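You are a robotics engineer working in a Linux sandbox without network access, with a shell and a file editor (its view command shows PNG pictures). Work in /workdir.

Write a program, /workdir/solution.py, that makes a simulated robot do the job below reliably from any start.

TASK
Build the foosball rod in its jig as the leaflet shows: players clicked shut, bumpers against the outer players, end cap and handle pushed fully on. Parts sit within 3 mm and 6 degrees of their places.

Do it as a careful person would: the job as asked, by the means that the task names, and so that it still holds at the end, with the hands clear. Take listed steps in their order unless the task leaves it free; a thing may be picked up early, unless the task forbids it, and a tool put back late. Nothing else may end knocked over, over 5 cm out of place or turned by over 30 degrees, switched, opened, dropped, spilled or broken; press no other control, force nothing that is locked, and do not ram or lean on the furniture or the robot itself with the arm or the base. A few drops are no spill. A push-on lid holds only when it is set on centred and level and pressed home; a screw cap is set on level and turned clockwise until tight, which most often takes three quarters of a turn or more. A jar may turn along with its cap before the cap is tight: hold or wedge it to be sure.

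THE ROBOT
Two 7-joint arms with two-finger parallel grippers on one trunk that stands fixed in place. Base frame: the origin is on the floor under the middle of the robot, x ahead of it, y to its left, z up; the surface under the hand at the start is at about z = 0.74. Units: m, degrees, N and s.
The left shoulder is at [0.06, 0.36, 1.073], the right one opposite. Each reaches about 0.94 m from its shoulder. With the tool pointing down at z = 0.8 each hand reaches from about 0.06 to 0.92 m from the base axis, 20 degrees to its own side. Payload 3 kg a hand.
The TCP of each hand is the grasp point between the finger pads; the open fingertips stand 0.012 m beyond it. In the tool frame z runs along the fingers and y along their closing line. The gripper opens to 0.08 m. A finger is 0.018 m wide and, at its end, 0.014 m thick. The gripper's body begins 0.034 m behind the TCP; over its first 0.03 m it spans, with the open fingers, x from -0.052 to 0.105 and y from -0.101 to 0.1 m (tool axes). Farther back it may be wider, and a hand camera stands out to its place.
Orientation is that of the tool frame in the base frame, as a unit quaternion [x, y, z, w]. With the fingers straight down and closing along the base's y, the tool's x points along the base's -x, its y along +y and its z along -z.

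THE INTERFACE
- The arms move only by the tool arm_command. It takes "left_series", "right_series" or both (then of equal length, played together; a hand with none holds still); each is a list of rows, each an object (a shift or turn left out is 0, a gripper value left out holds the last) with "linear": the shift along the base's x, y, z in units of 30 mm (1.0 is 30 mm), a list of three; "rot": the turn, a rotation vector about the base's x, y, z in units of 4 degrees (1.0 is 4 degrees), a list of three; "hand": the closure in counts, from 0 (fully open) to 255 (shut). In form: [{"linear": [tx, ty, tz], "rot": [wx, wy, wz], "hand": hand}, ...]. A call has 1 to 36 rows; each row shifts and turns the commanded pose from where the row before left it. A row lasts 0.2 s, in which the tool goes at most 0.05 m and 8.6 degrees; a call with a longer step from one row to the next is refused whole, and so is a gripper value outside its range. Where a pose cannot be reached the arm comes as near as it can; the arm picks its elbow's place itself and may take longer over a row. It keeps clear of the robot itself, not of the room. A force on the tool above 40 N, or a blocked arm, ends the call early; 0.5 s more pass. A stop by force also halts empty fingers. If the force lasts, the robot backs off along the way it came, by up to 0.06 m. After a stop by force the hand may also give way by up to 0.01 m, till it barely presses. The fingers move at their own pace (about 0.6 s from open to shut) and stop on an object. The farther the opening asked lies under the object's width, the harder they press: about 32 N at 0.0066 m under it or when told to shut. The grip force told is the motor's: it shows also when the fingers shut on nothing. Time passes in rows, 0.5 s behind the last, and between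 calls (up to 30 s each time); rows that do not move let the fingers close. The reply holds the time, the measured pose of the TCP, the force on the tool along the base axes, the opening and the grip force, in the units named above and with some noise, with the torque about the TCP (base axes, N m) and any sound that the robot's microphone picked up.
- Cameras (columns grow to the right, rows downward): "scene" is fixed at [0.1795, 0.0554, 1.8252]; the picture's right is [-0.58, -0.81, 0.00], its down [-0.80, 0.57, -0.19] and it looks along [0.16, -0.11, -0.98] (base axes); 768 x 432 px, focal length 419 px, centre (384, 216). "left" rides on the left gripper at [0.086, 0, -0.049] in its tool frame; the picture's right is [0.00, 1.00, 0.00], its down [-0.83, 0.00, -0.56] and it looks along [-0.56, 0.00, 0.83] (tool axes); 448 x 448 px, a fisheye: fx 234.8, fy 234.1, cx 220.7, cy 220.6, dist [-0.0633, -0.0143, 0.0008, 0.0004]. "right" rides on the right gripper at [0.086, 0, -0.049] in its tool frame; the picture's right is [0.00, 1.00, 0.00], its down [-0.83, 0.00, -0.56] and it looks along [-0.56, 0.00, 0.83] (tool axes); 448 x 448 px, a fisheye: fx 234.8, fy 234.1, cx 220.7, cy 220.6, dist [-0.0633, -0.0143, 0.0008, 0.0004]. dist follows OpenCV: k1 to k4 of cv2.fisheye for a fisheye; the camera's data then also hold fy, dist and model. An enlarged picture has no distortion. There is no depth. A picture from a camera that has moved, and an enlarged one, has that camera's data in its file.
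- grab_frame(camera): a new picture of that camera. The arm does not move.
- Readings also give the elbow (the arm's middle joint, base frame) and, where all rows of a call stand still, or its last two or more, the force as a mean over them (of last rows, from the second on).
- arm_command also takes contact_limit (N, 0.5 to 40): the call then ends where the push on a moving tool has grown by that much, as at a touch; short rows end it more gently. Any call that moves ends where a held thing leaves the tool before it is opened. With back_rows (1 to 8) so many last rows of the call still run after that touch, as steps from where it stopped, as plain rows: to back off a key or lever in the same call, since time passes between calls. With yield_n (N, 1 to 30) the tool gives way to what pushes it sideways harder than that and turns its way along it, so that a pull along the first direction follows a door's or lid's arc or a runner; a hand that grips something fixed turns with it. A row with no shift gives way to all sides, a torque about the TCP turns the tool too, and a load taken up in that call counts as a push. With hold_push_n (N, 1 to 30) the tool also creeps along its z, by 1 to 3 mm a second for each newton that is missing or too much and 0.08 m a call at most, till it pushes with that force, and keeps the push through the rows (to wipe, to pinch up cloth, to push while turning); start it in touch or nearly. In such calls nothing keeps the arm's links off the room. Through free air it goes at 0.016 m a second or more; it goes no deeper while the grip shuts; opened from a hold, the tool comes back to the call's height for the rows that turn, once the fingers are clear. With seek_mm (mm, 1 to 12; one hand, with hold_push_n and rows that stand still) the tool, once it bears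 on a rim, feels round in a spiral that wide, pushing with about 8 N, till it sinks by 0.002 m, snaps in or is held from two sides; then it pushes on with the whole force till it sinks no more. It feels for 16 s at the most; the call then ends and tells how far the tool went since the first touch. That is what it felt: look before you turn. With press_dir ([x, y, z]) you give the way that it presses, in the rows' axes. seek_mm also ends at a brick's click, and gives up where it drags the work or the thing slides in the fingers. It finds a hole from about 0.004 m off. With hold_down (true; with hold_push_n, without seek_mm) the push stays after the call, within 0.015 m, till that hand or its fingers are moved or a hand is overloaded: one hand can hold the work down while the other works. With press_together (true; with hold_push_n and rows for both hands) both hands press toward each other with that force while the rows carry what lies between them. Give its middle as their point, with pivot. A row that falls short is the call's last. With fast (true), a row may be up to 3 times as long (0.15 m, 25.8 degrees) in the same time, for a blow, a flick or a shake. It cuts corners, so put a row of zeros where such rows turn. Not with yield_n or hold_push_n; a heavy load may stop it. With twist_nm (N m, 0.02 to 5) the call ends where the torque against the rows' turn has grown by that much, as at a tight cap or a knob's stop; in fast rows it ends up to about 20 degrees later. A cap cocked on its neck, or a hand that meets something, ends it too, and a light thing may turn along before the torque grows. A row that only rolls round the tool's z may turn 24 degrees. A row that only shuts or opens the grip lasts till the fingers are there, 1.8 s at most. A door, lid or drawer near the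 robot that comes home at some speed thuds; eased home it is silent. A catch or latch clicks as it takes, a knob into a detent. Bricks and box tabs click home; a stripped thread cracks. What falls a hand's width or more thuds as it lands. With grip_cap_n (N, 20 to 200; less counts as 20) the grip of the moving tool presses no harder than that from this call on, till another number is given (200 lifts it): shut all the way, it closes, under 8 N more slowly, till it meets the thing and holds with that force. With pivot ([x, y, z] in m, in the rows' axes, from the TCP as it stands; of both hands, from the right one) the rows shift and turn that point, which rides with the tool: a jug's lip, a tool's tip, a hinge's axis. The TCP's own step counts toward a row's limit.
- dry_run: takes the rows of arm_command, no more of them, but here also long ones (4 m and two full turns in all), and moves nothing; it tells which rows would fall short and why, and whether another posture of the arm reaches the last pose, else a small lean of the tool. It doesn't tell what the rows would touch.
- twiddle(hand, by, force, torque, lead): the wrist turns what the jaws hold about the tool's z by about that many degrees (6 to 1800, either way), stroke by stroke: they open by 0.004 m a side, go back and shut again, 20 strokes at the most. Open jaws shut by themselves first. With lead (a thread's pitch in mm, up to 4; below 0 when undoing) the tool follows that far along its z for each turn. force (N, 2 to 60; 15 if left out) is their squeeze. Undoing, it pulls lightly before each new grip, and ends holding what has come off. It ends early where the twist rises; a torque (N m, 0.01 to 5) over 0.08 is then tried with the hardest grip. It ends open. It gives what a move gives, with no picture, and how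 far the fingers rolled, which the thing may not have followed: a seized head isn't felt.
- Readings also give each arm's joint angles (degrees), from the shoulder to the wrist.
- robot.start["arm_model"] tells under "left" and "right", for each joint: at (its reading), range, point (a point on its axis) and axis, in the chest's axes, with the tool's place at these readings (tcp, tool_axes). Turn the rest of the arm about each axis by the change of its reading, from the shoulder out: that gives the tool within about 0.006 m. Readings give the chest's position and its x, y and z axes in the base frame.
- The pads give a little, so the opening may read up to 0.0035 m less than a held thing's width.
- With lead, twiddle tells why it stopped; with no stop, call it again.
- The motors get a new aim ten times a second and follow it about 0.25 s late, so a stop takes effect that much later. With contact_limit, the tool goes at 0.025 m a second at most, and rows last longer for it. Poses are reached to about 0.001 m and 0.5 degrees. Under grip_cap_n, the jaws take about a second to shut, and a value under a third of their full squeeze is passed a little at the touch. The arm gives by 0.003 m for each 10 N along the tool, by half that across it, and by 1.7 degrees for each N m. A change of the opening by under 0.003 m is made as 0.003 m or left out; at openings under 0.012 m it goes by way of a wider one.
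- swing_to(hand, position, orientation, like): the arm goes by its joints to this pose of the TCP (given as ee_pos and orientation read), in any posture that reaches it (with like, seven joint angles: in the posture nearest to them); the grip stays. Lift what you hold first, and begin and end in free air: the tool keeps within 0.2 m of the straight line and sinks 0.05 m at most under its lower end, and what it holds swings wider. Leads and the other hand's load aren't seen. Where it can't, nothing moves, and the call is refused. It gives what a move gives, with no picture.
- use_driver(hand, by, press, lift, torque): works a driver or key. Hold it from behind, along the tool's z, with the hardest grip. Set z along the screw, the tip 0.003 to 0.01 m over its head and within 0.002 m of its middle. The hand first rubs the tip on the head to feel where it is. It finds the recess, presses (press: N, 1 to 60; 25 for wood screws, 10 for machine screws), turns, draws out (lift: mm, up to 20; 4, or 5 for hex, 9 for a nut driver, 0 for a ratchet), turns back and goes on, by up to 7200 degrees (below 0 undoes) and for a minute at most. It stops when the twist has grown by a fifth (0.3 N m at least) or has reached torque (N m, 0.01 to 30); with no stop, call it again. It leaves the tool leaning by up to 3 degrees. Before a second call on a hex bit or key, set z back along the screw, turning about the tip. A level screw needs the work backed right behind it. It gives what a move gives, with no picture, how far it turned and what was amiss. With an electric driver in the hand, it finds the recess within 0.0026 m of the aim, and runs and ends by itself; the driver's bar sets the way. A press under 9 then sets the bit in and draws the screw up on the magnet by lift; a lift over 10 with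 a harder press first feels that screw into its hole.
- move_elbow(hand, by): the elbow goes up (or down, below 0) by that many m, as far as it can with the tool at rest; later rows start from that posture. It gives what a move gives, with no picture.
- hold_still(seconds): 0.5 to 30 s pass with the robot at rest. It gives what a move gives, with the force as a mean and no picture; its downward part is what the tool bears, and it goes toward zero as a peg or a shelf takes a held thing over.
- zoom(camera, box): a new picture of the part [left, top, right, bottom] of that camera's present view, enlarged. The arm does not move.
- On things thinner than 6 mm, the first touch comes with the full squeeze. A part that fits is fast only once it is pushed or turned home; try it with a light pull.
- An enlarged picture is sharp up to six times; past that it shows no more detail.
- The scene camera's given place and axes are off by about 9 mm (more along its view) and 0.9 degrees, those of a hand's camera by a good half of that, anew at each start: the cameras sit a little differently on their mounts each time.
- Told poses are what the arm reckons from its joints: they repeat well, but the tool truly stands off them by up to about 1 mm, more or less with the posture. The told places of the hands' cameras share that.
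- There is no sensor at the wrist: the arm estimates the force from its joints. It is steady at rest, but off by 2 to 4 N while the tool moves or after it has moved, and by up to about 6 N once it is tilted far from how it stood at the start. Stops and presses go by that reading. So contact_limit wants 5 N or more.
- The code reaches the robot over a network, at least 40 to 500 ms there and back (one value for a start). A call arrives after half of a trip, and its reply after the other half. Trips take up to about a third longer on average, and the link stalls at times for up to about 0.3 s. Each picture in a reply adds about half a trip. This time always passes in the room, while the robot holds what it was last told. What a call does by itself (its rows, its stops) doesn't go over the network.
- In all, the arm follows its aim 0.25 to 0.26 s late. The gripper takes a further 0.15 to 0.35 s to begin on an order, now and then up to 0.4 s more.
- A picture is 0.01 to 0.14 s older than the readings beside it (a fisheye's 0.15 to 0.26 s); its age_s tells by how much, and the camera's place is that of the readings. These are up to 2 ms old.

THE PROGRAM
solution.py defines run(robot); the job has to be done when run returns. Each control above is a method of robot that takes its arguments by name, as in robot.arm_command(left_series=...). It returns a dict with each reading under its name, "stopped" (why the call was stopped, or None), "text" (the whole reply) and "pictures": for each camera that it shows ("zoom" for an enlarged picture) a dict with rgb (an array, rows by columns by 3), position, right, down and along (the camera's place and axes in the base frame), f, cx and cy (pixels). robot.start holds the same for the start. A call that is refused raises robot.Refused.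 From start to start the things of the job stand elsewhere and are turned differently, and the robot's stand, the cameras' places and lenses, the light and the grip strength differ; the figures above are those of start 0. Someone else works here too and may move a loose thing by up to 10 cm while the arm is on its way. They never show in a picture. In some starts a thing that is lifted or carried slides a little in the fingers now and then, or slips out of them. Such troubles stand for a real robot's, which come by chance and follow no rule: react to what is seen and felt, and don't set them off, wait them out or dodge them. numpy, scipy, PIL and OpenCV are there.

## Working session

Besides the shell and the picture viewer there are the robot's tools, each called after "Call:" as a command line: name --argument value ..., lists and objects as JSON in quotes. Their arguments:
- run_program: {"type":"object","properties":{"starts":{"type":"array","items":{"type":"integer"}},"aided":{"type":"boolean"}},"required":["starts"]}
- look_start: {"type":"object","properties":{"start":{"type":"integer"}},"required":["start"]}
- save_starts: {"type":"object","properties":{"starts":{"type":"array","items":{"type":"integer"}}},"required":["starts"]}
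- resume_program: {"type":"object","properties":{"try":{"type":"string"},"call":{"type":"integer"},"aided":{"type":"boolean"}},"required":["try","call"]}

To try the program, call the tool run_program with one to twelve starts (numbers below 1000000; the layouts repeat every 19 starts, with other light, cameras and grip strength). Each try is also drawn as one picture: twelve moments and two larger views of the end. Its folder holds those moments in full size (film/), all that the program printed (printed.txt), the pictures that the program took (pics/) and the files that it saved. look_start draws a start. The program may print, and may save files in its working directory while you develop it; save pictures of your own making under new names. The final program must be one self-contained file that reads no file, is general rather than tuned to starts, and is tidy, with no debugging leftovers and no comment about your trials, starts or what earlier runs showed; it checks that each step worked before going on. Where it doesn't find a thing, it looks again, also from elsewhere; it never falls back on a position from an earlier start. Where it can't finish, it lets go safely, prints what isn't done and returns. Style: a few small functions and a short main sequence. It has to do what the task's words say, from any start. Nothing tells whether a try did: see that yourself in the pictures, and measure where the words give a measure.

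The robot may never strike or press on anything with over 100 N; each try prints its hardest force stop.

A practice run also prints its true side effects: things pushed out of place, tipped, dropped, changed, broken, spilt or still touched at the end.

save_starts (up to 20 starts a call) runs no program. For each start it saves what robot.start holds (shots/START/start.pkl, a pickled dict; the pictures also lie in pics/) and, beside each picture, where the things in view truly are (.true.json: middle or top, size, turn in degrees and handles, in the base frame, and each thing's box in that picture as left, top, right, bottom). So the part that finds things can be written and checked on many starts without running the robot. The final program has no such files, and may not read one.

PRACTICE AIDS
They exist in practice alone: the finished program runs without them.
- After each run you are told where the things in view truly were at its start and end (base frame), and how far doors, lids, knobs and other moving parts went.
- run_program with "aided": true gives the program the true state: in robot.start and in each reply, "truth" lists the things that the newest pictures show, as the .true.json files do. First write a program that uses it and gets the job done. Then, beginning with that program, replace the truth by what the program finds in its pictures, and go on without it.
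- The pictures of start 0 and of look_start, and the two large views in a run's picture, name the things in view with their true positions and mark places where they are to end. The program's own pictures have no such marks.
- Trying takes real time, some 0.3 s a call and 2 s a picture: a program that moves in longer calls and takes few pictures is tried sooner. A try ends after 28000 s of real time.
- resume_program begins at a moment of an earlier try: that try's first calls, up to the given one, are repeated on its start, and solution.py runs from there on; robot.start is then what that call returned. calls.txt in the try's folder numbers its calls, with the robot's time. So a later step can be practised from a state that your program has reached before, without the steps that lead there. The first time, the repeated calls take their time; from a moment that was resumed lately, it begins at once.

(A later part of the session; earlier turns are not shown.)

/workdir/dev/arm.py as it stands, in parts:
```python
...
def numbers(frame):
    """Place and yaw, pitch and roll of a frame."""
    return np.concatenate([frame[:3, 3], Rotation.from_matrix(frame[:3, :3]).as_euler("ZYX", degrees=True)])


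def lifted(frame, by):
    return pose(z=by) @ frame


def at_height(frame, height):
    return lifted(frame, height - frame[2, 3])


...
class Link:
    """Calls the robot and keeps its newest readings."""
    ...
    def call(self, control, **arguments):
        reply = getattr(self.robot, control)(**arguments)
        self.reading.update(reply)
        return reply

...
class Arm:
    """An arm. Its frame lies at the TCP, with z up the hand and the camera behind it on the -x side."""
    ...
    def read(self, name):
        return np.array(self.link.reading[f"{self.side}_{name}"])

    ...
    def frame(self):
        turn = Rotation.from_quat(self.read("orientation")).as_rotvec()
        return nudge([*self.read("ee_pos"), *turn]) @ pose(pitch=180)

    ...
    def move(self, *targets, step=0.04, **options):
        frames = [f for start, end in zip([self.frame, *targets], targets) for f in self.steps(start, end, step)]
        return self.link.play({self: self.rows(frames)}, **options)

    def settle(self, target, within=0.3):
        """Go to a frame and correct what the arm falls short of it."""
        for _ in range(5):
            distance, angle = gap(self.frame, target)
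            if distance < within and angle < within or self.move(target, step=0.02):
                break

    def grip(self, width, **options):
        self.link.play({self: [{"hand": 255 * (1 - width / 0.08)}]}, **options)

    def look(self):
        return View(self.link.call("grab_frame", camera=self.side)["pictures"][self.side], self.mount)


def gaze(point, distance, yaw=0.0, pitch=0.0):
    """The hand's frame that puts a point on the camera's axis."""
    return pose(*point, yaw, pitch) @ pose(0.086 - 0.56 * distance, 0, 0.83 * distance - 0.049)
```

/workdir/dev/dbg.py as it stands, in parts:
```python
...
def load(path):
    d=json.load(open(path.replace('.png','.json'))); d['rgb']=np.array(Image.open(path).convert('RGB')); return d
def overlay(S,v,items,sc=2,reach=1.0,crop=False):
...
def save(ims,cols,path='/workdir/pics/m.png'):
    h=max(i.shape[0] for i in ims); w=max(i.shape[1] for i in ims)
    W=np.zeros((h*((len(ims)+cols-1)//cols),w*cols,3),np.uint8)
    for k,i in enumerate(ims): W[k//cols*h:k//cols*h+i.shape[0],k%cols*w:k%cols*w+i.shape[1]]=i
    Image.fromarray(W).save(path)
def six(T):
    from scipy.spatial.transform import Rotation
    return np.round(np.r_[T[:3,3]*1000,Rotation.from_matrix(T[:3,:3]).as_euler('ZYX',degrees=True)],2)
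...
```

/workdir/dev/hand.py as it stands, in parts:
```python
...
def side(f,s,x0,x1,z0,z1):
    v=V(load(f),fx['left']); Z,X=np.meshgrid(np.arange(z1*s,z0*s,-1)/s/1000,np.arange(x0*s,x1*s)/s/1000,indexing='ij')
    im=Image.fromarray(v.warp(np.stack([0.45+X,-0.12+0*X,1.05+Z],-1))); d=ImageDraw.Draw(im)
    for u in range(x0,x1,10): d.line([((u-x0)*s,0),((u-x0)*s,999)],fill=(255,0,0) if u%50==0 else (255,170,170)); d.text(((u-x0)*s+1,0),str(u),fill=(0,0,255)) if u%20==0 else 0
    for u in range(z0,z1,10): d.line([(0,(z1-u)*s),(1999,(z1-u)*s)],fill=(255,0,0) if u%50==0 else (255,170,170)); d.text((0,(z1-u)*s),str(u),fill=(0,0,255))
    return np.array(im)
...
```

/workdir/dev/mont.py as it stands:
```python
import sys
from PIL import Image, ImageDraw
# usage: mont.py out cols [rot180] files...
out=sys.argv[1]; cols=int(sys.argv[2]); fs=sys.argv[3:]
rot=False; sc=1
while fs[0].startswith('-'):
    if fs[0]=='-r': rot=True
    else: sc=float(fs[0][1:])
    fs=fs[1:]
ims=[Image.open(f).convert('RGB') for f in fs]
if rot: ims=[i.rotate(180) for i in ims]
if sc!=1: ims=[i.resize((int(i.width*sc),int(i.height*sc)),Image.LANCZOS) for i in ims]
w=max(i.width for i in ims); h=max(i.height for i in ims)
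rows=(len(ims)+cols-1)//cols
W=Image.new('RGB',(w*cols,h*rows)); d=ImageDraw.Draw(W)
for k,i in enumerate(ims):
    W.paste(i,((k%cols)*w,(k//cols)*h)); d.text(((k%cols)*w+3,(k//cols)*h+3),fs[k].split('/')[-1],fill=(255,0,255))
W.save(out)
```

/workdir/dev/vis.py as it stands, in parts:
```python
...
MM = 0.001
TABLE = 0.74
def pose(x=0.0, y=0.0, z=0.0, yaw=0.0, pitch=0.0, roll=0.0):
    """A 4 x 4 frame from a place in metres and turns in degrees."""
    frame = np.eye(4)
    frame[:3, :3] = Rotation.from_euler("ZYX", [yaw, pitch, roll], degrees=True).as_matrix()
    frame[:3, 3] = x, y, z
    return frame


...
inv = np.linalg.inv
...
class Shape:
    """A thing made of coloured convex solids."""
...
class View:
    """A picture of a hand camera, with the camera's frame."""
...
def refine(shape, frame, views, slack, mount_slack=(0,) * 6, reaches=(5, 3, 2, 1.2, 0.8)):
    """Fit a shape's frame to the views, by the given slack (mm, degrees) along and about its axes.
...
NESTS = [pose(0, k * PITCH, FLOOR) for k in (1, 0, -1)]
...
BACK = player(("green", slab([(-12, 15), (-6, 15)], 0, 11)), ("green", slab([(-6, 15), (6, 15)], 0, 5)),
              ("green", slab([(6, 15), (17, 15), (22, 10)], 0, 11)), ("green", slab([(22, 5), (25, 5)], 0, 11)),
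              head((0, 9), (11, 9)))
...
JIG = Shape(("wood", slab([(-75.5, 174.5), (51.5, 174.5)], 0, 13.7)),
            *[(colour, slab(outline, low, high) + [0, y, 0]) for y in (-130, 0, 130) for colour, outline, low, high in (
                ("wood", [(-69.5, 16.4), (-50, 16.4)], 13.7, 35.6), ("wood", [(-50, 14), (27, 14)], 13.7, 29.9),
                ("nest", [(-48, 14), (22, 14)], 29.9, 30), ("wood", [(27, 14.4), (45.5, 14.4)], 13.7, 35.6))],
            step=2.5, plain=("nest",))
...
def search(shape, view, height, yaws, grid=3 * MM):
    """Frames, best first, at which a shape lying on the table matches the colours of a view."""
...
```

View /workdir/pics/m.png

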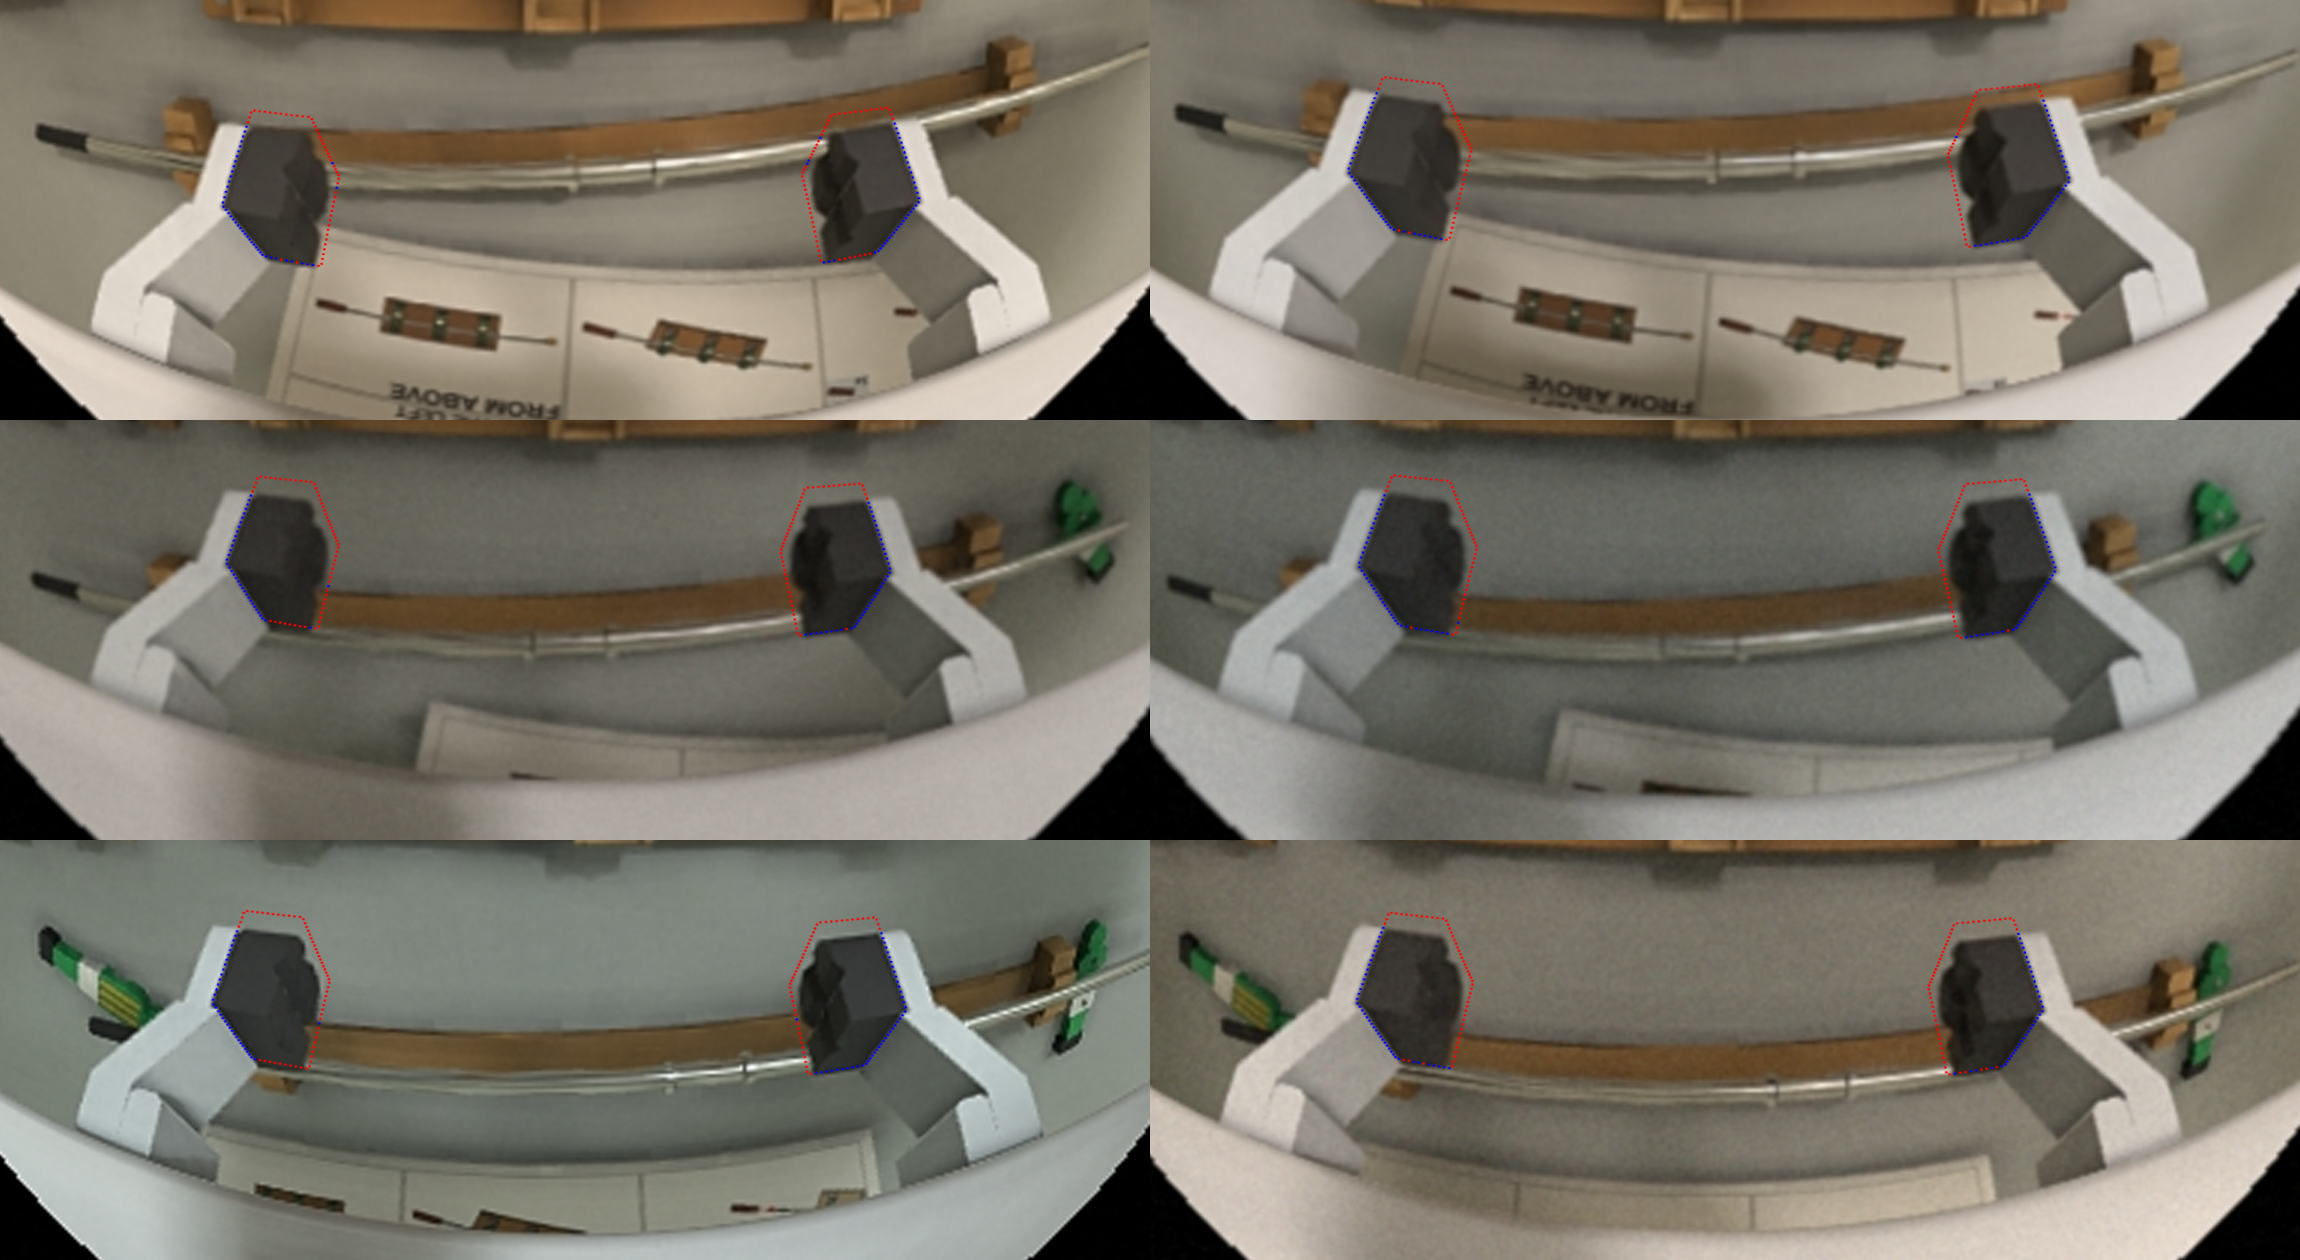

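```bash
cd /workdir && cat > dev/t1.py <<'EOF'
from dbg import *
exec(open('/workdir/dev/vis.py').read()+open('/workdir/dev/arm.py').read())
import types; S=types.SimpleNamespace(**globals())
def box(x0,x1,y0,y1,z0,z1): return np.array([(x,y,z) for x in (x0,x1) for y in (y0,y1) for z in (z0,z1)],float)
NOM=np.eye(4); NOM[:3,:3]=np.array([[0,1,0],[.8268,0,.5625],[.5625,0,-.8268]]).T; NOM[:3,3]=[-.086,0,.049]
V=[]
for st in (0,11,14):
    d=pickle.load(open(f'/workdir/runs/008_start{st}/survey.pkl','rb'))
    for h in d:
        j,m,L=d[h]
        views=[View(l,m) for l in L]; M=m; J=j.copy(); J[2,3]=.74
        for reaches in ((6,4,3),(3,2,1.2,.8),(1.2,.8,.8)):
            J,q,mm=refine(JIG,J,views,(20,20,0,0,0,3),(5,5,5,.6,.6,.6),reaches); M=M@mm
            for v in views: v.frame=v.frame@mm
        for v in views: v.frame=NOM@M
        V.append(views[2:6])
def ev(p,show=False):
    PADS=Shape(*[('black',box(-p[0],p[0],s*p[1],s*p[2],p[3],p[4])) for s in (-1,1)],step=1); Q=[];ims=[]
    for views in V:
        P,q2,_=refine(PADS,np.eye(4),views,(5,5,5,0,0,0),reaches=(3,2,1.2,.8)); Q.append(q2)
        if show: print(six(P)[:3],round(q2,2)); ims.append(overlay(S,views[2],[(PADS,P)],3)[780:1200,100:1250])
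    if show: save(ims[::2],1)
    return np.mean(Q)
p=np.array([8.5,40.7,50,-10,6.5]); b=ev(p)
for st in (.6,.3):
  for it in range(2):
    for k in range(5):
        for s in (-st,st):
            q=p.copy(); q[k]+=s; e=ev(q)
            if e>b: p,b=q,e; break
    print(p,b)
ev(p,True)
EOF
cd dev && time python t1.py
```

```text
[  9.1  40.7  49.4 -10.6   6.5] 0.7991821612210915
[  9.1  40.7  49.4 -10.6   6.5] 0.7991821612210915
[  9.1  40.7  49.4 -10.3   6.5] 0.8033077735669337
[  9.1  40.7  49.7 -10.3   6.5] 0.8076761108777766
[ 1.07  1.   -1.15] 0.82
[ 0.88  0.97 -0.65] 0.8
[ 0.92  0.78 -0.95] 0.81
[ 1.24  0.23 -1.81] 0.8
[-1.1   0.96 -1.92] 0.8
[ 0.78  0.5  -1.61] 0.83
real	0m9.129s
user	0m9.117s
sys	0m0.204s
```

View /workdir/pics/m.png

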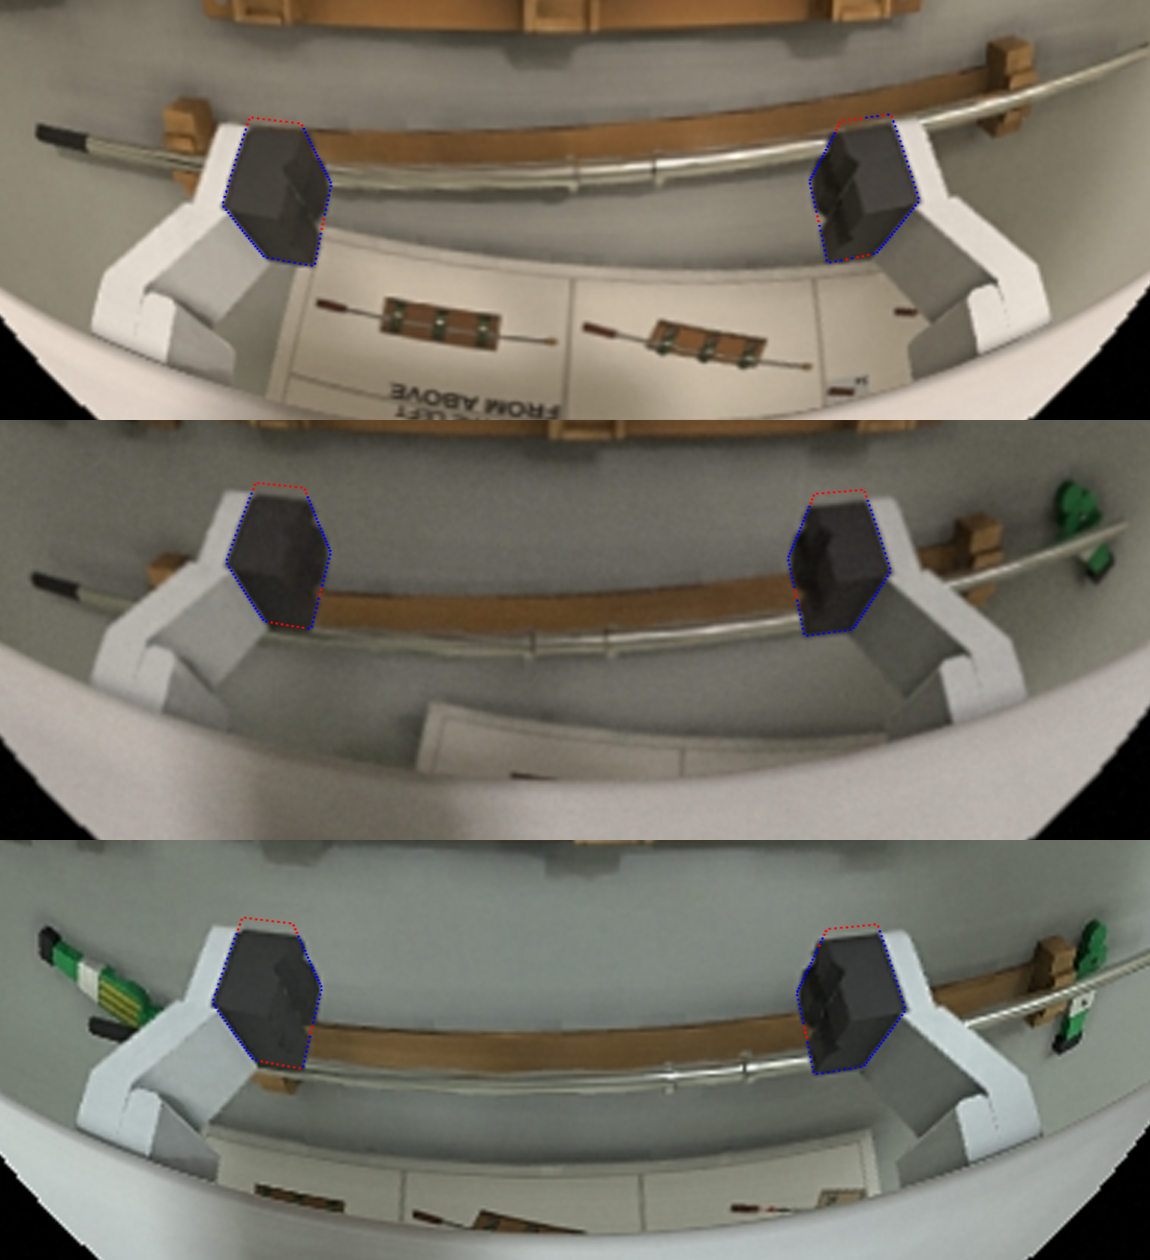

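```bash
cd /workdir && cat > dev/expbase.py <<'EOF'


import pickle, time
np.set_printoptions(suppress=True, linewidth=170)
def six(T): return np.round(numbers(T) * [1000, 1000, 1000, 1, 1, 1], 2)
def show(arm, tag=""):
    r = arm.link.reading
    print("%-10s t=%.1f" % (tag, r["time"]), arm.side[0], six(arm.frame), "F", r[arm.side + "_contact_force"], "T", r[arm.side + "_ft_torque"], "w", r[arm.side + "_gripper_width"], r[arm.side + "_grip_force"], r["stopped"] or "",
          [l for l in r["text"].split("\n") if l.strip() and not l.startswith(("left_", "right_", "chest", "time", "truth"))] or "")
def truths(link, *names):
    for t in link.reading.get("truth", []):
        if any(n in t["name"] for n in names): print("   truth", t["name"], t["centre"], t["yaw"], t["tilt"], t["foot_top_z"])
def setup(robot):
    link = Link(robot)
    left, right = Arm(link, "left"), Arm(link, "right")
    d = lambda x, y, z, a, b, c: pose(x * MM, y * MM, z * MM, a, b, c)
    left.mount, right.mount = d(-0.42, -6.66, -0.47, 0.08, -0.03, -0.45), d(2.09, -1.03, 0.88, -0.46, -0.52, -0.32)
    return link, left, right, pose(0.5096, -0.1502, 0.74)
def over(arm, T, h=0.85):
    arm.move(at_height(arm.frame, max(h, arm.frame[2, 3])), at_height(T, h))
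def pick(arm, T, opening, width):
    over(arm, T); arm.grip(opening); arm.move(lifted(T, 0.02)); arm.settle(T); show(arm, "at")
    arm.grip(0); show(arm, "gripped"); arm.move(lifted(T, 0.005), step=0.005); arm.move(at_height(T, 0.83)); show(arm, "up")
EOF
cat > dev/exp3.py <<'EOF'


def run(robot):
    link, left, right, jig = setup(robot)
    right.move(pose(0.45, -0.6, 0.95))
    for arm, T, r, to in ((left, pose(0.523, 0.117, 0.757, -85), 0.012, (0.42, 0.36)), (left, pose(0.516, 0.203, 0.756, -85), 0.0105, (0.48, 0.38)),
                          (right, pose(0.526, -0.379, 0.757, 99), 0.012, (0.63, -0.54)), (right, pose(0.543, -0.48, 0.76, 100), 0.015, (0.57, -0.64))):
        T = lifted(T, 0.0045)
        pick(arm, T, 2 * r + 0.016, 2 * r)
        arm.look()
        P = pose(*to, 0.74 + r + 0.0045, -90 * arm.sign)
        over(arm, P, 0.83); arm.move(lifted(P, 0.01)); arm.settle(lifted(P, 0.0002)); show(arm, "down")
        arm.grip(2 * r + 0.004); show(arm, "open"); arm.grip(2 * r + 0.016); arm.move(lifted(P, 0.06)); arm.look(); truths(link, "bumper", "cap", "handle")
        link.call("hold_still", seconds=20); arm.look(); truths(link, "bumper", "cap", "handle")
    right.move(pose(0.45, -0.6, 0.95))
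    for k, (x, y, yaw) in enumerate(((0.402, 0.117, 98), (0.372, 0.227, -76), (0.554, 0.283, 89))):
        left.grip(0.08)
        over(left, gaze((x, y, 0.74), 0.17, 0, 10), 0.87)
        v = left.look()
        c = [f for f, s in search(BACK, v, TABLE + 0.009, range(0, 360, 10)) if np.hypot(f[0, 3] - x, f[1, 3] - y) < 0.03]
        P, q, _ = refine(BACK, c[0], [v], (5, 5, 0, 0, 0, 8)); print("back", six(P @ pose(-0.012)), q)
        G = P @ pose(0.0025, 0, 0.015)
        pick(left, G, 0.046, 0.03)
        held = inv(G) @ P
        N = jig @ NESTS[2 - k]
        over(left, N @ inv(held), 0.83); left.settle(lifted(N @ inv(held), 0.015))
        v = left.look()
        H, q, _ = refine(BACK, left.frame @ held, [v], (3, 2, 2, 1, 3, 1)); held2 = inv(left.frame) @ H
        J, q2, _ = refine(JIG, jig, [v], (2, 2, 1, 0, 0, 0.3), reaches=(3, 2, 1.2, 0.8))
        print("held", six(held), six(held2), q, "jig", six(J), q2)
        G = J @ NESTS[2 - k] @ inv(held2)
        left.settle(lifted(G, 0.007)); show(left, "above")
        left.move(lifted(G, -0.003), step=0.002, contact_limit=6); show(left, "set")
        left.grip(0.042); left.move(lifted(G, 0.06)); v = left.look(); truths(link, "back")
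        H, q, _ = refine(BACK, N, [v], (3, 3, 3, 3, 3, 3)); print("in nest", six(inv(N) @ H), q)
EOF
cat dev/vis.py dev/arm.py dev/expbase.py dev/exp3.py > solution.py
```

```text
(no output)
```

Call:
run_program --starts '[0]' --aided true

```text
start 0: the program ran to its end; ended at 289 s after 189 calls; force stops 0; side effects: none; picture: runs/010_start0/film.png
truly, at the start (base frame, m): player back middle [0.372, 0.227, 0.748], turned -76.0 degrees; player back middle [0.554, 0.283, 0.748], turned 89.0 degrees; player back middle [0.402, 0.117, 0.748], turned 98.0 degrees; steel rod middle [0.625, -0.127, 0.768], turned 3.0 degrees; rubber bumper middle [0.523, 0.117, 0.757], turned 95.0 degrees; rubber bumper middle [0.526, -0.379, 0.757], turned 9.0 degrees; end cap middle [0.516, 0.203, 0.756], turned -85.0 degrees; striped player front middle [0.438, -0.432, 0.745], turned -66.0 degrees; striped player front middle [0.384, -0.354, 0.745], turned -79.0 degrees; striped player front middle [0.447, -0.56, 0.745], turned -161.0 degrees; rod handle middle [0.543, -0.48, 0.76], turned 100.0 degrees; short parts rest middle [0.52, 0.161, 0.744], turned -85.0 degrees; rod rest middle [0.625, -0.127, 0.754], turned -87.0 degrees; long parts rest middle [0.538, -0.448, 0.744], turned -81.0 degrees; lid middle [0.97, 0.39, 0.893], turned -80.0 degrees; leaflet middle [0.803, -0.09, 0.873], turned -97.0 degrees
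truly, at the end (base frame, m): player back middle [0.585, -0.153, 0.772], turned -92.0 degrees; player back middle [0.498, -0.02, 0.778], turned -90.0 degrees; player back middle [0.498, -0.28, 0.778], turned -90.0 degrees; steel rod middle [0.625, -0.127, 0.768], turned 3.0 degrees; rubber bumper middle [0.629, -0.539, 0.752], turned 0.0 degrees; end cap middle [0.481, 0.375, 0.75], turned -177.0 degrees; striped player front middle [0.438, -0.432, 0.745], turned -66.0 degrees; striped player front middle [0.384, -0.354, 0.745], turned -79.0 degrees; striped player front middle [0.447, -0.56, 0.745], turned -161.0 degrees; rod handle middle [0.56, -0.639, 0.755], turned -1.0 degrees; rod rest middle [0.625, -0.127, 0.754], turned -87.0 degrees; short parts rest middle [0.521, 0.161, 0.744], turned -85.0 degrees; long parts rest middle [0.538, -0.448, 0.744], turned -81.0 degrees; leaflet middle [0.803, -0.09, 0.873], turned -97.0 degrees
1 l [ 514.2  -149.1   786.1     0.12   -3.09   -0.23] F [-0.1, -3.2, 1.3] T [0.23, -0.04, 0.19] w 0.0213 32.0 stopped in row 6 (left hand): the force on the tool changed by as much as was asked; the commanded pose now lies on the row's line, as far along as the tool got ["left joints allow a turn about the tool's z of: [290.0, -100.0]", "stopped in row 6 (left hand): the force on the tool changed by as much as was asked; the commanded pose now lies on the row's line, as far along as the tool got"]
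   truth player back [0.585, -0.153, 0.772] -92.0 22 [0.745, 0.799]
   truth player back [0.554, 0.283, 0.748] 89.0 0 [0.74, 0.756]
   truth player back [0.498, -0.28, 0.778] -90.0 0 [0.77, 0.786]
in nest [0. 0. 0. 0. 0. 0.] 0.0
back [554.2  284.13 740.   178.99   0.     0.  ] 0.8850450384026803
at         t=267.4 l [539.5  284.3  755.   179.2    0.12   0.23] F [1.4, -2.9, 0.9] T [0.43, 0.31, 0.04] w 0.046 0.1  ["left joints allow a turn about the tool's z of: [80.0, -340.0]"]
gripped    t=268.6 l [539.6  284.2  755.1  178.85   0.12   0.23] F [1.6, -2.8, 0.6] T [0.45, 0.2, 0.02] w 0.0295 31.8  ["left joints allow a turn about the tool's z of: [80.0, -340.0]"]
up         t=270.5 l [539.4  284.6  830.3  179.31   0.11  -0.34] F [1.8, -1.8, 1.6] T [0.31, 0.33, -0.06] w 0.0295 32.3  ["left joints allow a turn about the tool's z of: [80.0, -330.0]"]
held [ -2.5  -0.  -15.   -0.    0.    0. ] [ -1.26   0.42 -15.25  -0.08  -1.14  -0.06] 0.6782274559946679 jig [ 510.24 -149.64  740.25    0.04    0.      0.  ] 0.6096729616346873
above      t=284.2 l [511.6  -19.9  792.5    0.23   1.03  -0.11] F [1.6, -2.1, 0.8] T [0.31, 0.09, 0.1] w 0.0295 32.1  ["left joints allow a turn about the tool's z of: [290.0, -110.0]"]
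set        t=286.0 l [511.7  -19.9  785.6    0.23   1.03  -0.11] F [0.6, -1.8, 1.2] T [0.28, 0.01, 0.08] w 0.0295 32.3 stopped in row 6 (left hand): the force on the tool changed by as much as was asked; the commanded pose now lies on the row's line, as far along as the tool got ["left joints allow a turn about the tool's z of: [290.0, -110.0]", "stopped in row 6 (left hand): the force on the tool changed by as much as was asked; the commanded pose now lies on the row's line, as far along as the tool got"]
   truth player back [0.585, -0.153, 0.772] -92.0 22 [0.745, 0.799]
   truth player back [0.498, -0.02, 0.778] -90.0 0 [0.77, 0.786]
   truth player back [0.498, -0.28, 0.778] -90.0 0 [0.77, 0.786]
in nest [-0.36  0.86 -0.49  0.18 -0.14 -1.02] 0.7686631608305012
```

```bash
cd /workdir; sed -e 's/\["[a-z]* joints allow[^"]*"\]//' runs/010_start0/printed.txt | cut -c1-200; python dev/mont.py pics/m.png 4 $(ls runs/010_start0/pics/*.png | grep -v 000_ | sed -n '1p;4p;7p;10p;13,20p')
```

```text
at         t=12.1 l [523.   118.   760.9  -85.22   0.25  -0.07] F [-0.8, -0.8, 0.2] T [0.13, -0.15, 0.0] w 0.04 0.0  
gripped    t=13.3 l [523.   117.9  761.   -85.22   0.25  -0.07] F [-1.1, -0.9, 0.6] T [0.12, -0.16, 0.0] w 0.0227 32.6  
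up         t=15.4 l [522.6  117.7  830.   -84.89  -0.24  -0.09] F [0.2, -1.6, 0.3] T [0.31, -0.05, 0.07] w 0.0227 32.0  
down       t=24.2 l [419.6  359.6  757.3  -89.68   0.08  -0.08] F [0.2, -0.8, -0.2] T [0.19, 0.19, -0.06] w 0.0227 32.0  
open       t=25.6 l [419.7  359.6  757.3  -89.68   0.08  -0.08] F [0.0, -1.0, -0.1] T [0.19, 0.16, -0.06] w 0.0278 0.1  
   truth rubber bumper [0.422, 0.358, 0.752] -180.0 90 [0.737, 0.766]
   truth rubber bumper [0.526, -0.379, 0.757] 9.0 90 [0.744, 0.77]
   truth end cap [0.516, 0.203, 0.756] -82.0 89 [0.745, 0.766]
   truth rod handle [0.543, -0.48, 0.76] 100.0 90 [0.745, 0.775]
   truth rubber bumper [0.422, 0.358, 0.752] -180.0 90 [0.737, 0.766]
   truth rubber bumper [0.526, -0.379, 0.757] 9.0 90 [0.744, 0.77]
   truth end cap [0.516, 0.203, 0.756] -82.0 89 [0.745, 0.766]
   truth rod handle [0.543, -0.48, 0.76] 100.0 90 [0.745, 0.775]
at         t=57.2 l [516.3  203.3  760.1  -85.06   0.16   0.01] F [-1.3, -1.8, 1.0] T [0.27, -0.05, -0.05] w 0.0367 0.1  
gripped    t=58.4 l [516.2  203.1  760.4  -85.06   0.16   0.01] F [-1.1, -2.1, 1.7] T [0.19, 0.08, 0.04] w 0.02 32.0  
up         t=60.4 l [515.8  202.5  829.6  -85.06  -0.32  -0.01] F [1.0, -1.2, 0.9] T [0.17, 0.01, -0.01] w 0.02 31.5  
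down       t=67.3 l [480.1  380.   755.2  -90.08   0.    -0.  ] F [-0.3, -0.8, -0.1] T [0.0, 0.09, 0.04] w 0.02 31.7  
open       t=68.8 l [479.7  379.2  755.1  -90.08   0.     0.16] F [0.4, -0.7, 0.4] T [-0.02, 0.08, 0.0] w 0.025 0.1  
   truth rubber bumper [0.422, 0.358, 0.752] -180.0 90 [0.737, 0.766]
   truth rubber bumper [0.526, -0.379, 0.757] 9.0 90 [0.744, 0.77]
   truth end cap [0.481, 0.375, 0.75] -177.0 89 [0.735, 0.765]
   truth rod handle [0.543, -0.48, 0.76] 100.0 90 [0.745, 0.775]
   truth rubber bumper [0.422, 0.358, 0.752] -180.0 90 [0.737, 0.766]
   truth rubber bumper [0.526, -0.379, 0.757] 9.0 90 [0.744, 0.77]
   truth end cap [0.481, 0.375, 0.75] -177.0 89 [0.735, 0.765]
   truth rod handle [0.543, -0.48, 0.76] 100.0 90 [0.745, 0.775]
at         t=101.9 r [ 525.7  -379.    761.8    99.08    0.27   -0.38] F [2.2, 0.6, -0.7] T [-0.03, 0.17, -0.01] w 0.04 0.0  
gripped    t=103.0 r [ 526.5  -378.6   761.2    99.08    0.42   -0.21] F [0.6, -0.4, -2.4] T [-0.02, -0.01, -0.08] w 0.0227 32.2  
up         t=105.0 r [ 525.4  -379.5   829.2    99.08   -0.24   -0.1 ] F [0.9, -0.5, -3.5] T [0.05, 0.04, -0.15] w 0.0227 32.3  
down       t=111.1 r [ 629.9 -539.9  756.9   90.     0.     0. ] F [0.2, 0.3, -2.0] T [-0.08, -0.1, -0.1] w 0.0227 32.6  
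open       t=112.3 r [ 629.9 -539.9  757.    90.     0.     0. ] F [0.3, 0.4, -1.9] T [-0.08, -0.08, -0.1] w 0.0278 0.0  
   truth rubber bumper [0.422, 0.358, 0.752] -180.0 90 [0.737, 0.766]
   truth rubber bumper [0.629, -0.539, 0.752] 0.0 90 [0.737, 0.766]
   truth end cap [0.481, 0.375, 0.75] -177.0 89 [0.735, 0.765]
   truth rod handle [0.543, -0.48, 0.76] 124.0 90 [0.745, 0.775]
   truth rubber bumper [0.422, 0.358, 0.752] -180.0 90 [0.737, 0.766]
   truth rubber bumper [0.629, -0.539, 0.752] 0.0 90 [0.737, 0.766]
   truth end cap [0.481, 0.375, 0.75] -177.0 89 [0.735, 0.765]
   truth rod handle [0.543, -0.48, 0.76] 124.0 90 [0.745, 0.775]
at         t=143.1 r [ 543.3  -480.8   765.2   100.3     0.34   -0.13] F [0.8, 0.8, -3.4] T [-0.12, 0.06, -0.1] w 0.0457 0.0  
gripped    t=144.8 r [ 543.4  -480.7   765.4   100.23    0.12   -0.4 ] F [0.6, 0.1, -3.7] T [-0.02, -0.04, -0.21] w 0.029 31.9  
up         t=146.6 r [ 543.3  -479.6   829.9    99.82   -0.2     0.47] F [-0.5, 0.7, -2.1] T [-0.02, -0.23, -0.13] w 0.029 32.3  
down       t=153.5 r [ 569.7  -639.9   759.9    89.68    0.16   -0.16] F [0.3, -1.2, 0.7] T [0.09, 0.02, -0.19] w 0.029 32.4  
open       t=154.7 r [ 569.7  -639.8   758.8    89.68    0.16   -0.16] F [1.7, 0.6, -0.2] T [0.07, 0.1, -0.14] w 0.034 0.1  
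   truth rubber bumper [0.422, 0.358, 0.752] -180.0 90 [0.737, 0.766]
   truth rubber bumper [0.629, -0.539, 0.752] 0.0 90 [0.737, 0.766]
   truth end cap [0.481, 0.375, 0.75] -177.0 89 [0.735, 0.765]
   truth rod handle [0.56, -0.639, 0.755] -1.0 90 [0.734, 0.776]
   truth rubber bumper [0.422, 0.358, 0.752] -180.0 90 [0.737, 0.766]
   truth rubber bumper [0.629, -0.539, 0.752] 0.0 90 [0.737, 0.766]
   truth end cap [0.481, 0.375, 0.75] -177.0 89 [0.735, 0.765]
   truth rod handle [0.56, -0.639, 0.755] -1.0 90 [0.734, 0.776]
back [ 401.89  117.04  740.   -171.64    0.      0.  ] 0.8899985813540285
at         t=197.5 l [ 387.3   115.1   755.   -171.4     0.21    0.25] F [0.4, -2.9, -0.3] T [0.39, -0.15, -0.05] w 0.046 0.0  
gripped    t=199.2 l [ 387.5   115.6   754.9  -171.51   -0.1    -0.24] F [0.0, -2.2, 0.1] T [0.23, -0.07, 0.08] w 0.0295 31.7  
up         t=201.3 l [ 386.5   115.1   830.   -171.4    -0.11   -0.12] F [0.2, -1.3, -1.1] T [-0.04, 0.03, -0.07] w 0.0295 32.5  
held [ -2.5  -0.  -15.    0.    0.    0. ] [ -2.02   0.48 -14.79  -0.64  -0.85   0.14] 0.5894486307872974 jig [ 509.65 -149.4   741.31   -0.      0.      0.  ] 0.5660943034112034
above      t=214.8 l [ 512.3  -279.5   792.5     0.92    0.69    0.12] F [-0.5, -2.3, -0.7] T [0.31, 0.04, -0.08] w 0.0295 31.9  
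set        t=216.6 l [ 512.8  -279.9   785.3     0.92    0.69    0.12] F [-0.1, -2.7, 1.2] T [0.16, -0.04, 0.0] w 0.0295 31.7 stopped in row 5 (left hand): the force on the tool changed by as much as 
   truth player back [0.372, 0.227, 0.748] -76.0 0 [0.74, 0.756]
   truth player back [0.554, 0.283, 0.748] 89.0 0 [0.74, 0.756]
   truth player back [0.498, -0.28, 0.778] -90.0 0 [0.77, 0.786]
in nest [ 1.04  0.89 -1.82 -0.35 -0.88 -0.38] 0.7664157919761025
back [372.31 227.76 740.    13.76   0.     0.  ] 0.8524867619745475
at         t=231.9 l [386.5  231.1  754.6   13.89   0.     0.  ] F [0.5, -3.0, 0.6] T [0.16, 0.14, 0.12] w 0.0455 0.0  
gripped    t=233.6 l [386.5  231.   754.6   13.44  -0.    -0.  ] F [0.9, -2.3, 0.6] T [0.26, 0.31, 0.11] w 0.0215 31.7  
up         t=235.6 l [386.2  231.1  830.    13.44  -0.01   0.11] F [0.6, -2.1, 0.7] T [0.26, -0.01, -0.17] w 0.0215 32.0  
held [ -2.5   0.  -15.    0.    0.    0. ] [ -4.79  -0.51 -17.24  -0.07   3.11   0.  ] 0.05724399840822881 jig [ 509.7  -149.58  740.77    0.06    0.      0.  ] 0.5962970197621941
above      t=246.8 l [ 512.9  -148.2   795.8     0.01   -2.98   -0.23] F [-0.3, -3.1, -0.7] T [0.44, -0.07, 0.04] w 0.0215 32.0  
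set        t=249.1 l [ 514.2  -149.1   786.1     0.12   -3.09   -0.23] F [-0.1, -3.2, 1.3] T [0.23, -0.04, 0.19] w 0.0213 32.0 stopped in row 6 (left hand): the force on the tool changed by as much as
   truth player back [0.585, -0.153, 0.772] -92.0 22 [0.745, 0.799]
   truth player back [0.554, 0.283, 0.748] 89.0 0 [0.74, 0.756]
   truth player back [0.498, -0.28, 0.778] -90.0 0 [0.77, 0.786]
in nest [0. 0. 0. 0. 0. 0.] 0.0
back [554.2  284.13 740.   178.99   0.     0.  ] 0.8850450384026803
at         t=267.4 l [539.5  284.3  755.   179.2    0.12   0.23] F [1.4, -2.9, 0.9] T [0.43, 0.31, 0.04] w 0.046 0.1  
gripped    t=268.6 l [539.6  284.2  755.1  178.85   0.12   0.23] F [1.6, -2.8, 0.6] T [0.45, 0.2, 0.02] w 0.0295 31.8  
up         t=270.5 l [539.4  284.6  830.3  179.31   0.11  -0.34] F [1.8, -1.8, 1.6] T [0.31, 0.33, -0.06] w 0.0295 32.3  
held [ -2.5  -0.  -15.   -0.    0.    0. ] [ -1.26   0.42 -15.25  -0.08  -1.14  -0.06] 0.6782274559946679 jig [ 510.24 -149.64  740.25    0.04    0.      0.  ] 0.6096729616346873
above      t=284.2 l [511.6  -19.9  792.5    0.23   1.03  -0.11] F [1.6, -2.1, 0.8] T [0.31, 0.09, 0.1] w 0.0295 32.1  
set        t=286.0 l [511.7  -19.9  785.6    0.23   1.03  -0.11] F [0.6, -1.8, 1.2] T [0.28, 0.01, 0.08] w 0.0295 32.3 stopped in row 6 (left hand): the force on the tool changed by as much as was ask
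   truth player back [0.585, -0.153, 0.772] -92.0 22 [0.745, 0.799]
   truth player back [0.498, -0.02, 0.778] -90.0 0 [0.77, 0.786]
   truth player back [0.498, -0.28, 0.778] -90.0 0 [0.77, 0.786]
in nest [-0.36  0.86 -0.49  0.18 -0.14 -1.02] 0.7686631608305012
```

View /workdir/pics/m.png

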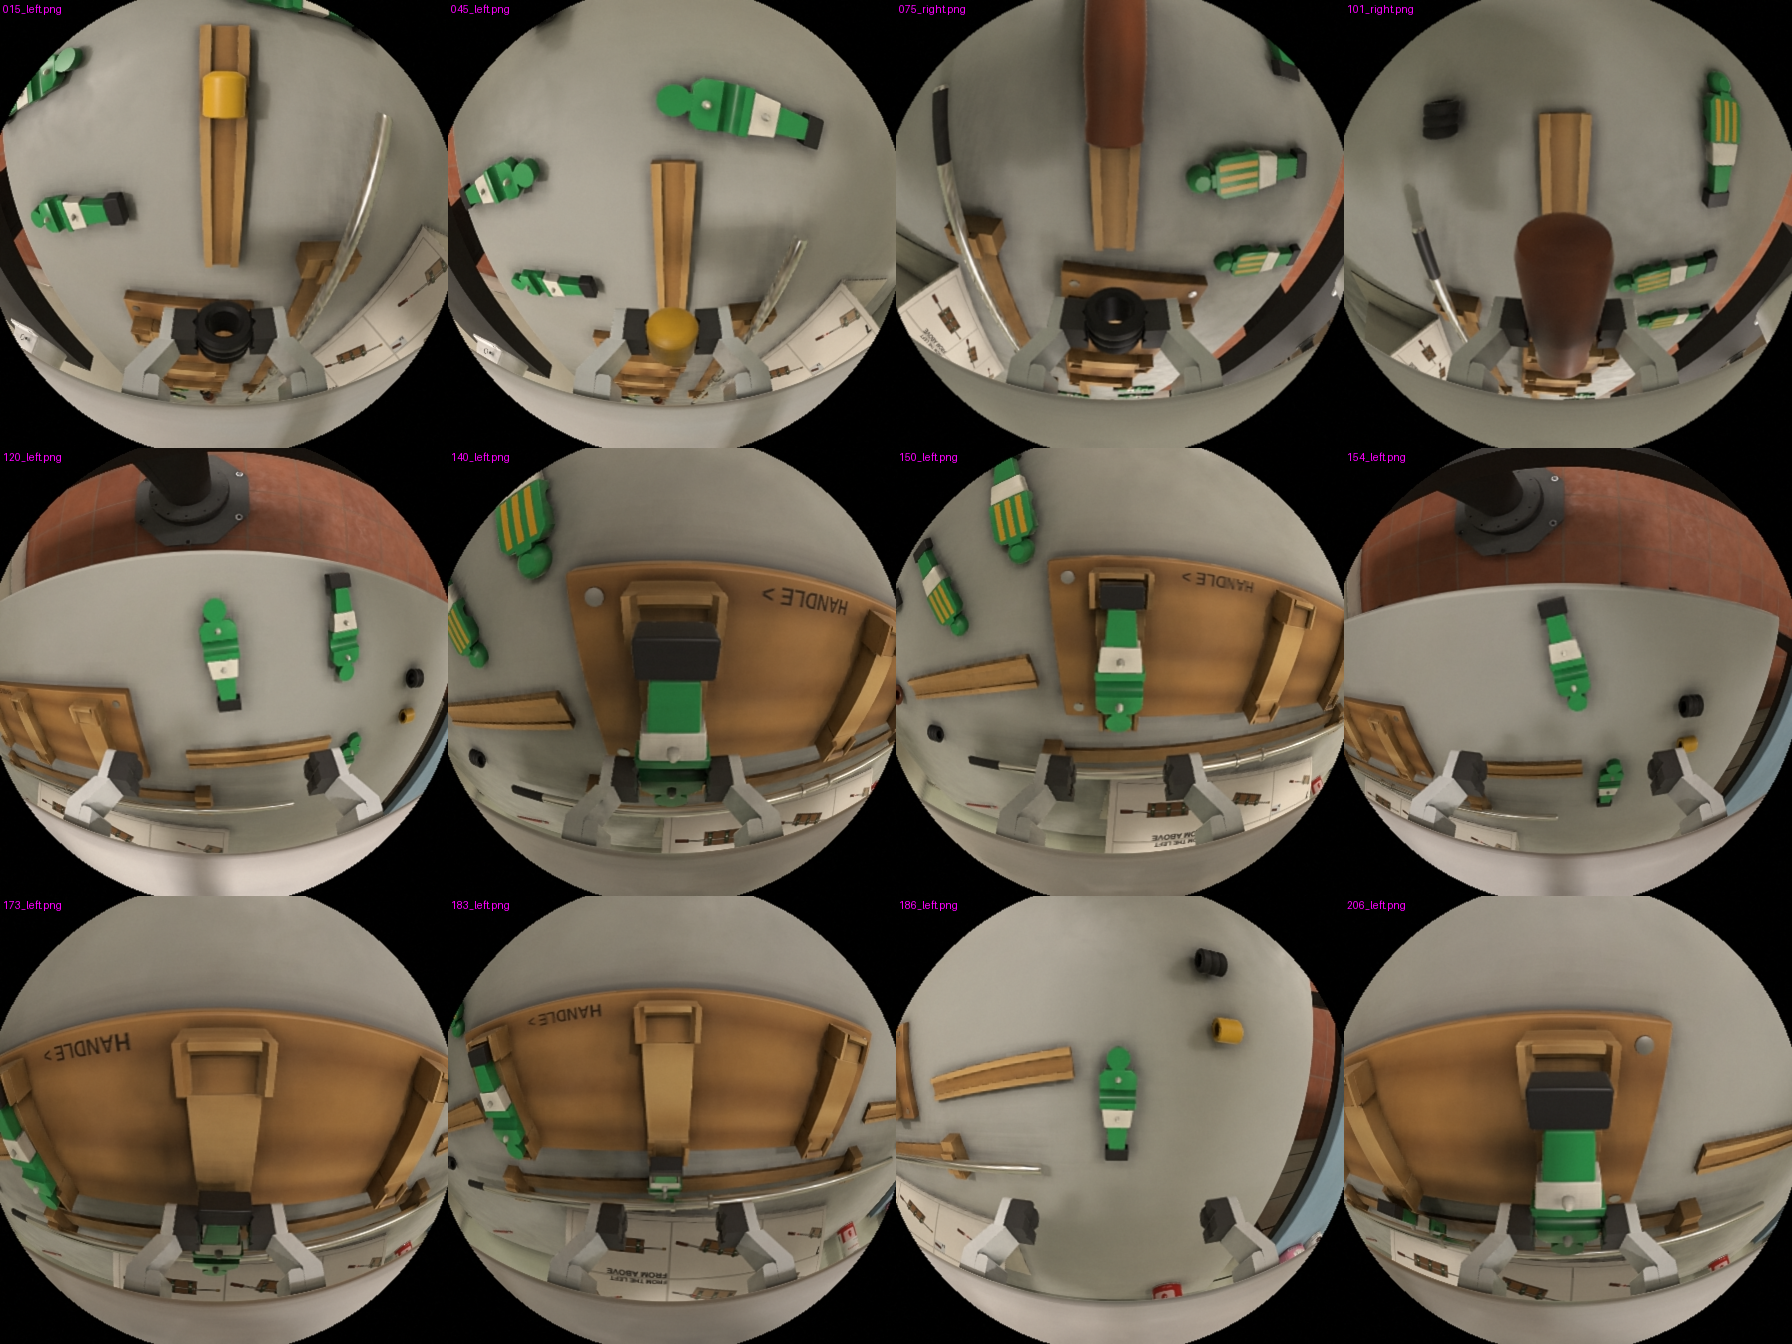

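```bash
cd /workdir && sed -n '116,150p' runs/010_start0/calls.txt | cut -c1-150; ls runs/010_start0/film
```

```text
116 208.3 s arm_command
117 209.1 s arm_command
118 209.8 s arm_command
119 210.6 s arm_command
120 210.7 s grab_frame
121 211.6 s arm_command
122 212.4 s arm_command
123 213.2 s arm_command
124 214.0 s arm_command
125 214.8 s arm_command
126 216.6 s arm_command
127 217.8 s arm_command
128 218.7 s arm_command
129 218.8 s grab_frame
130 220.1 s arm_command
131 223.7 s arm_command
132 223.8 s grab_frame
133 225.3 s arm_command
134 226.7 s arm_command
135 227.7 s arm_command
136 228.7 s arm_command
137 229.5 s arm_command
138 230.3 s arm_command
139 231.1 s arm_command
140 231.9 s arm_command
141 233.6 s arm_command
142 234.6 s arm_command
143 235.6 s arm_command
144 238.5 s arm_command
145 239.5 s arm_command
146 240.3 s arm_command
147 241.1 s arm_command
148 241.9 s arm_command
149 242.7 s arm_command
150 242.8 s grab_frame
00_0s.png
01_11s.png
02_49s.png
03_59s.png
04_92s.png
05_103s.png
06_135s.png
07_151s.png
08_201s.png
09_224s.png
10_262s.png
11_289s.png
```

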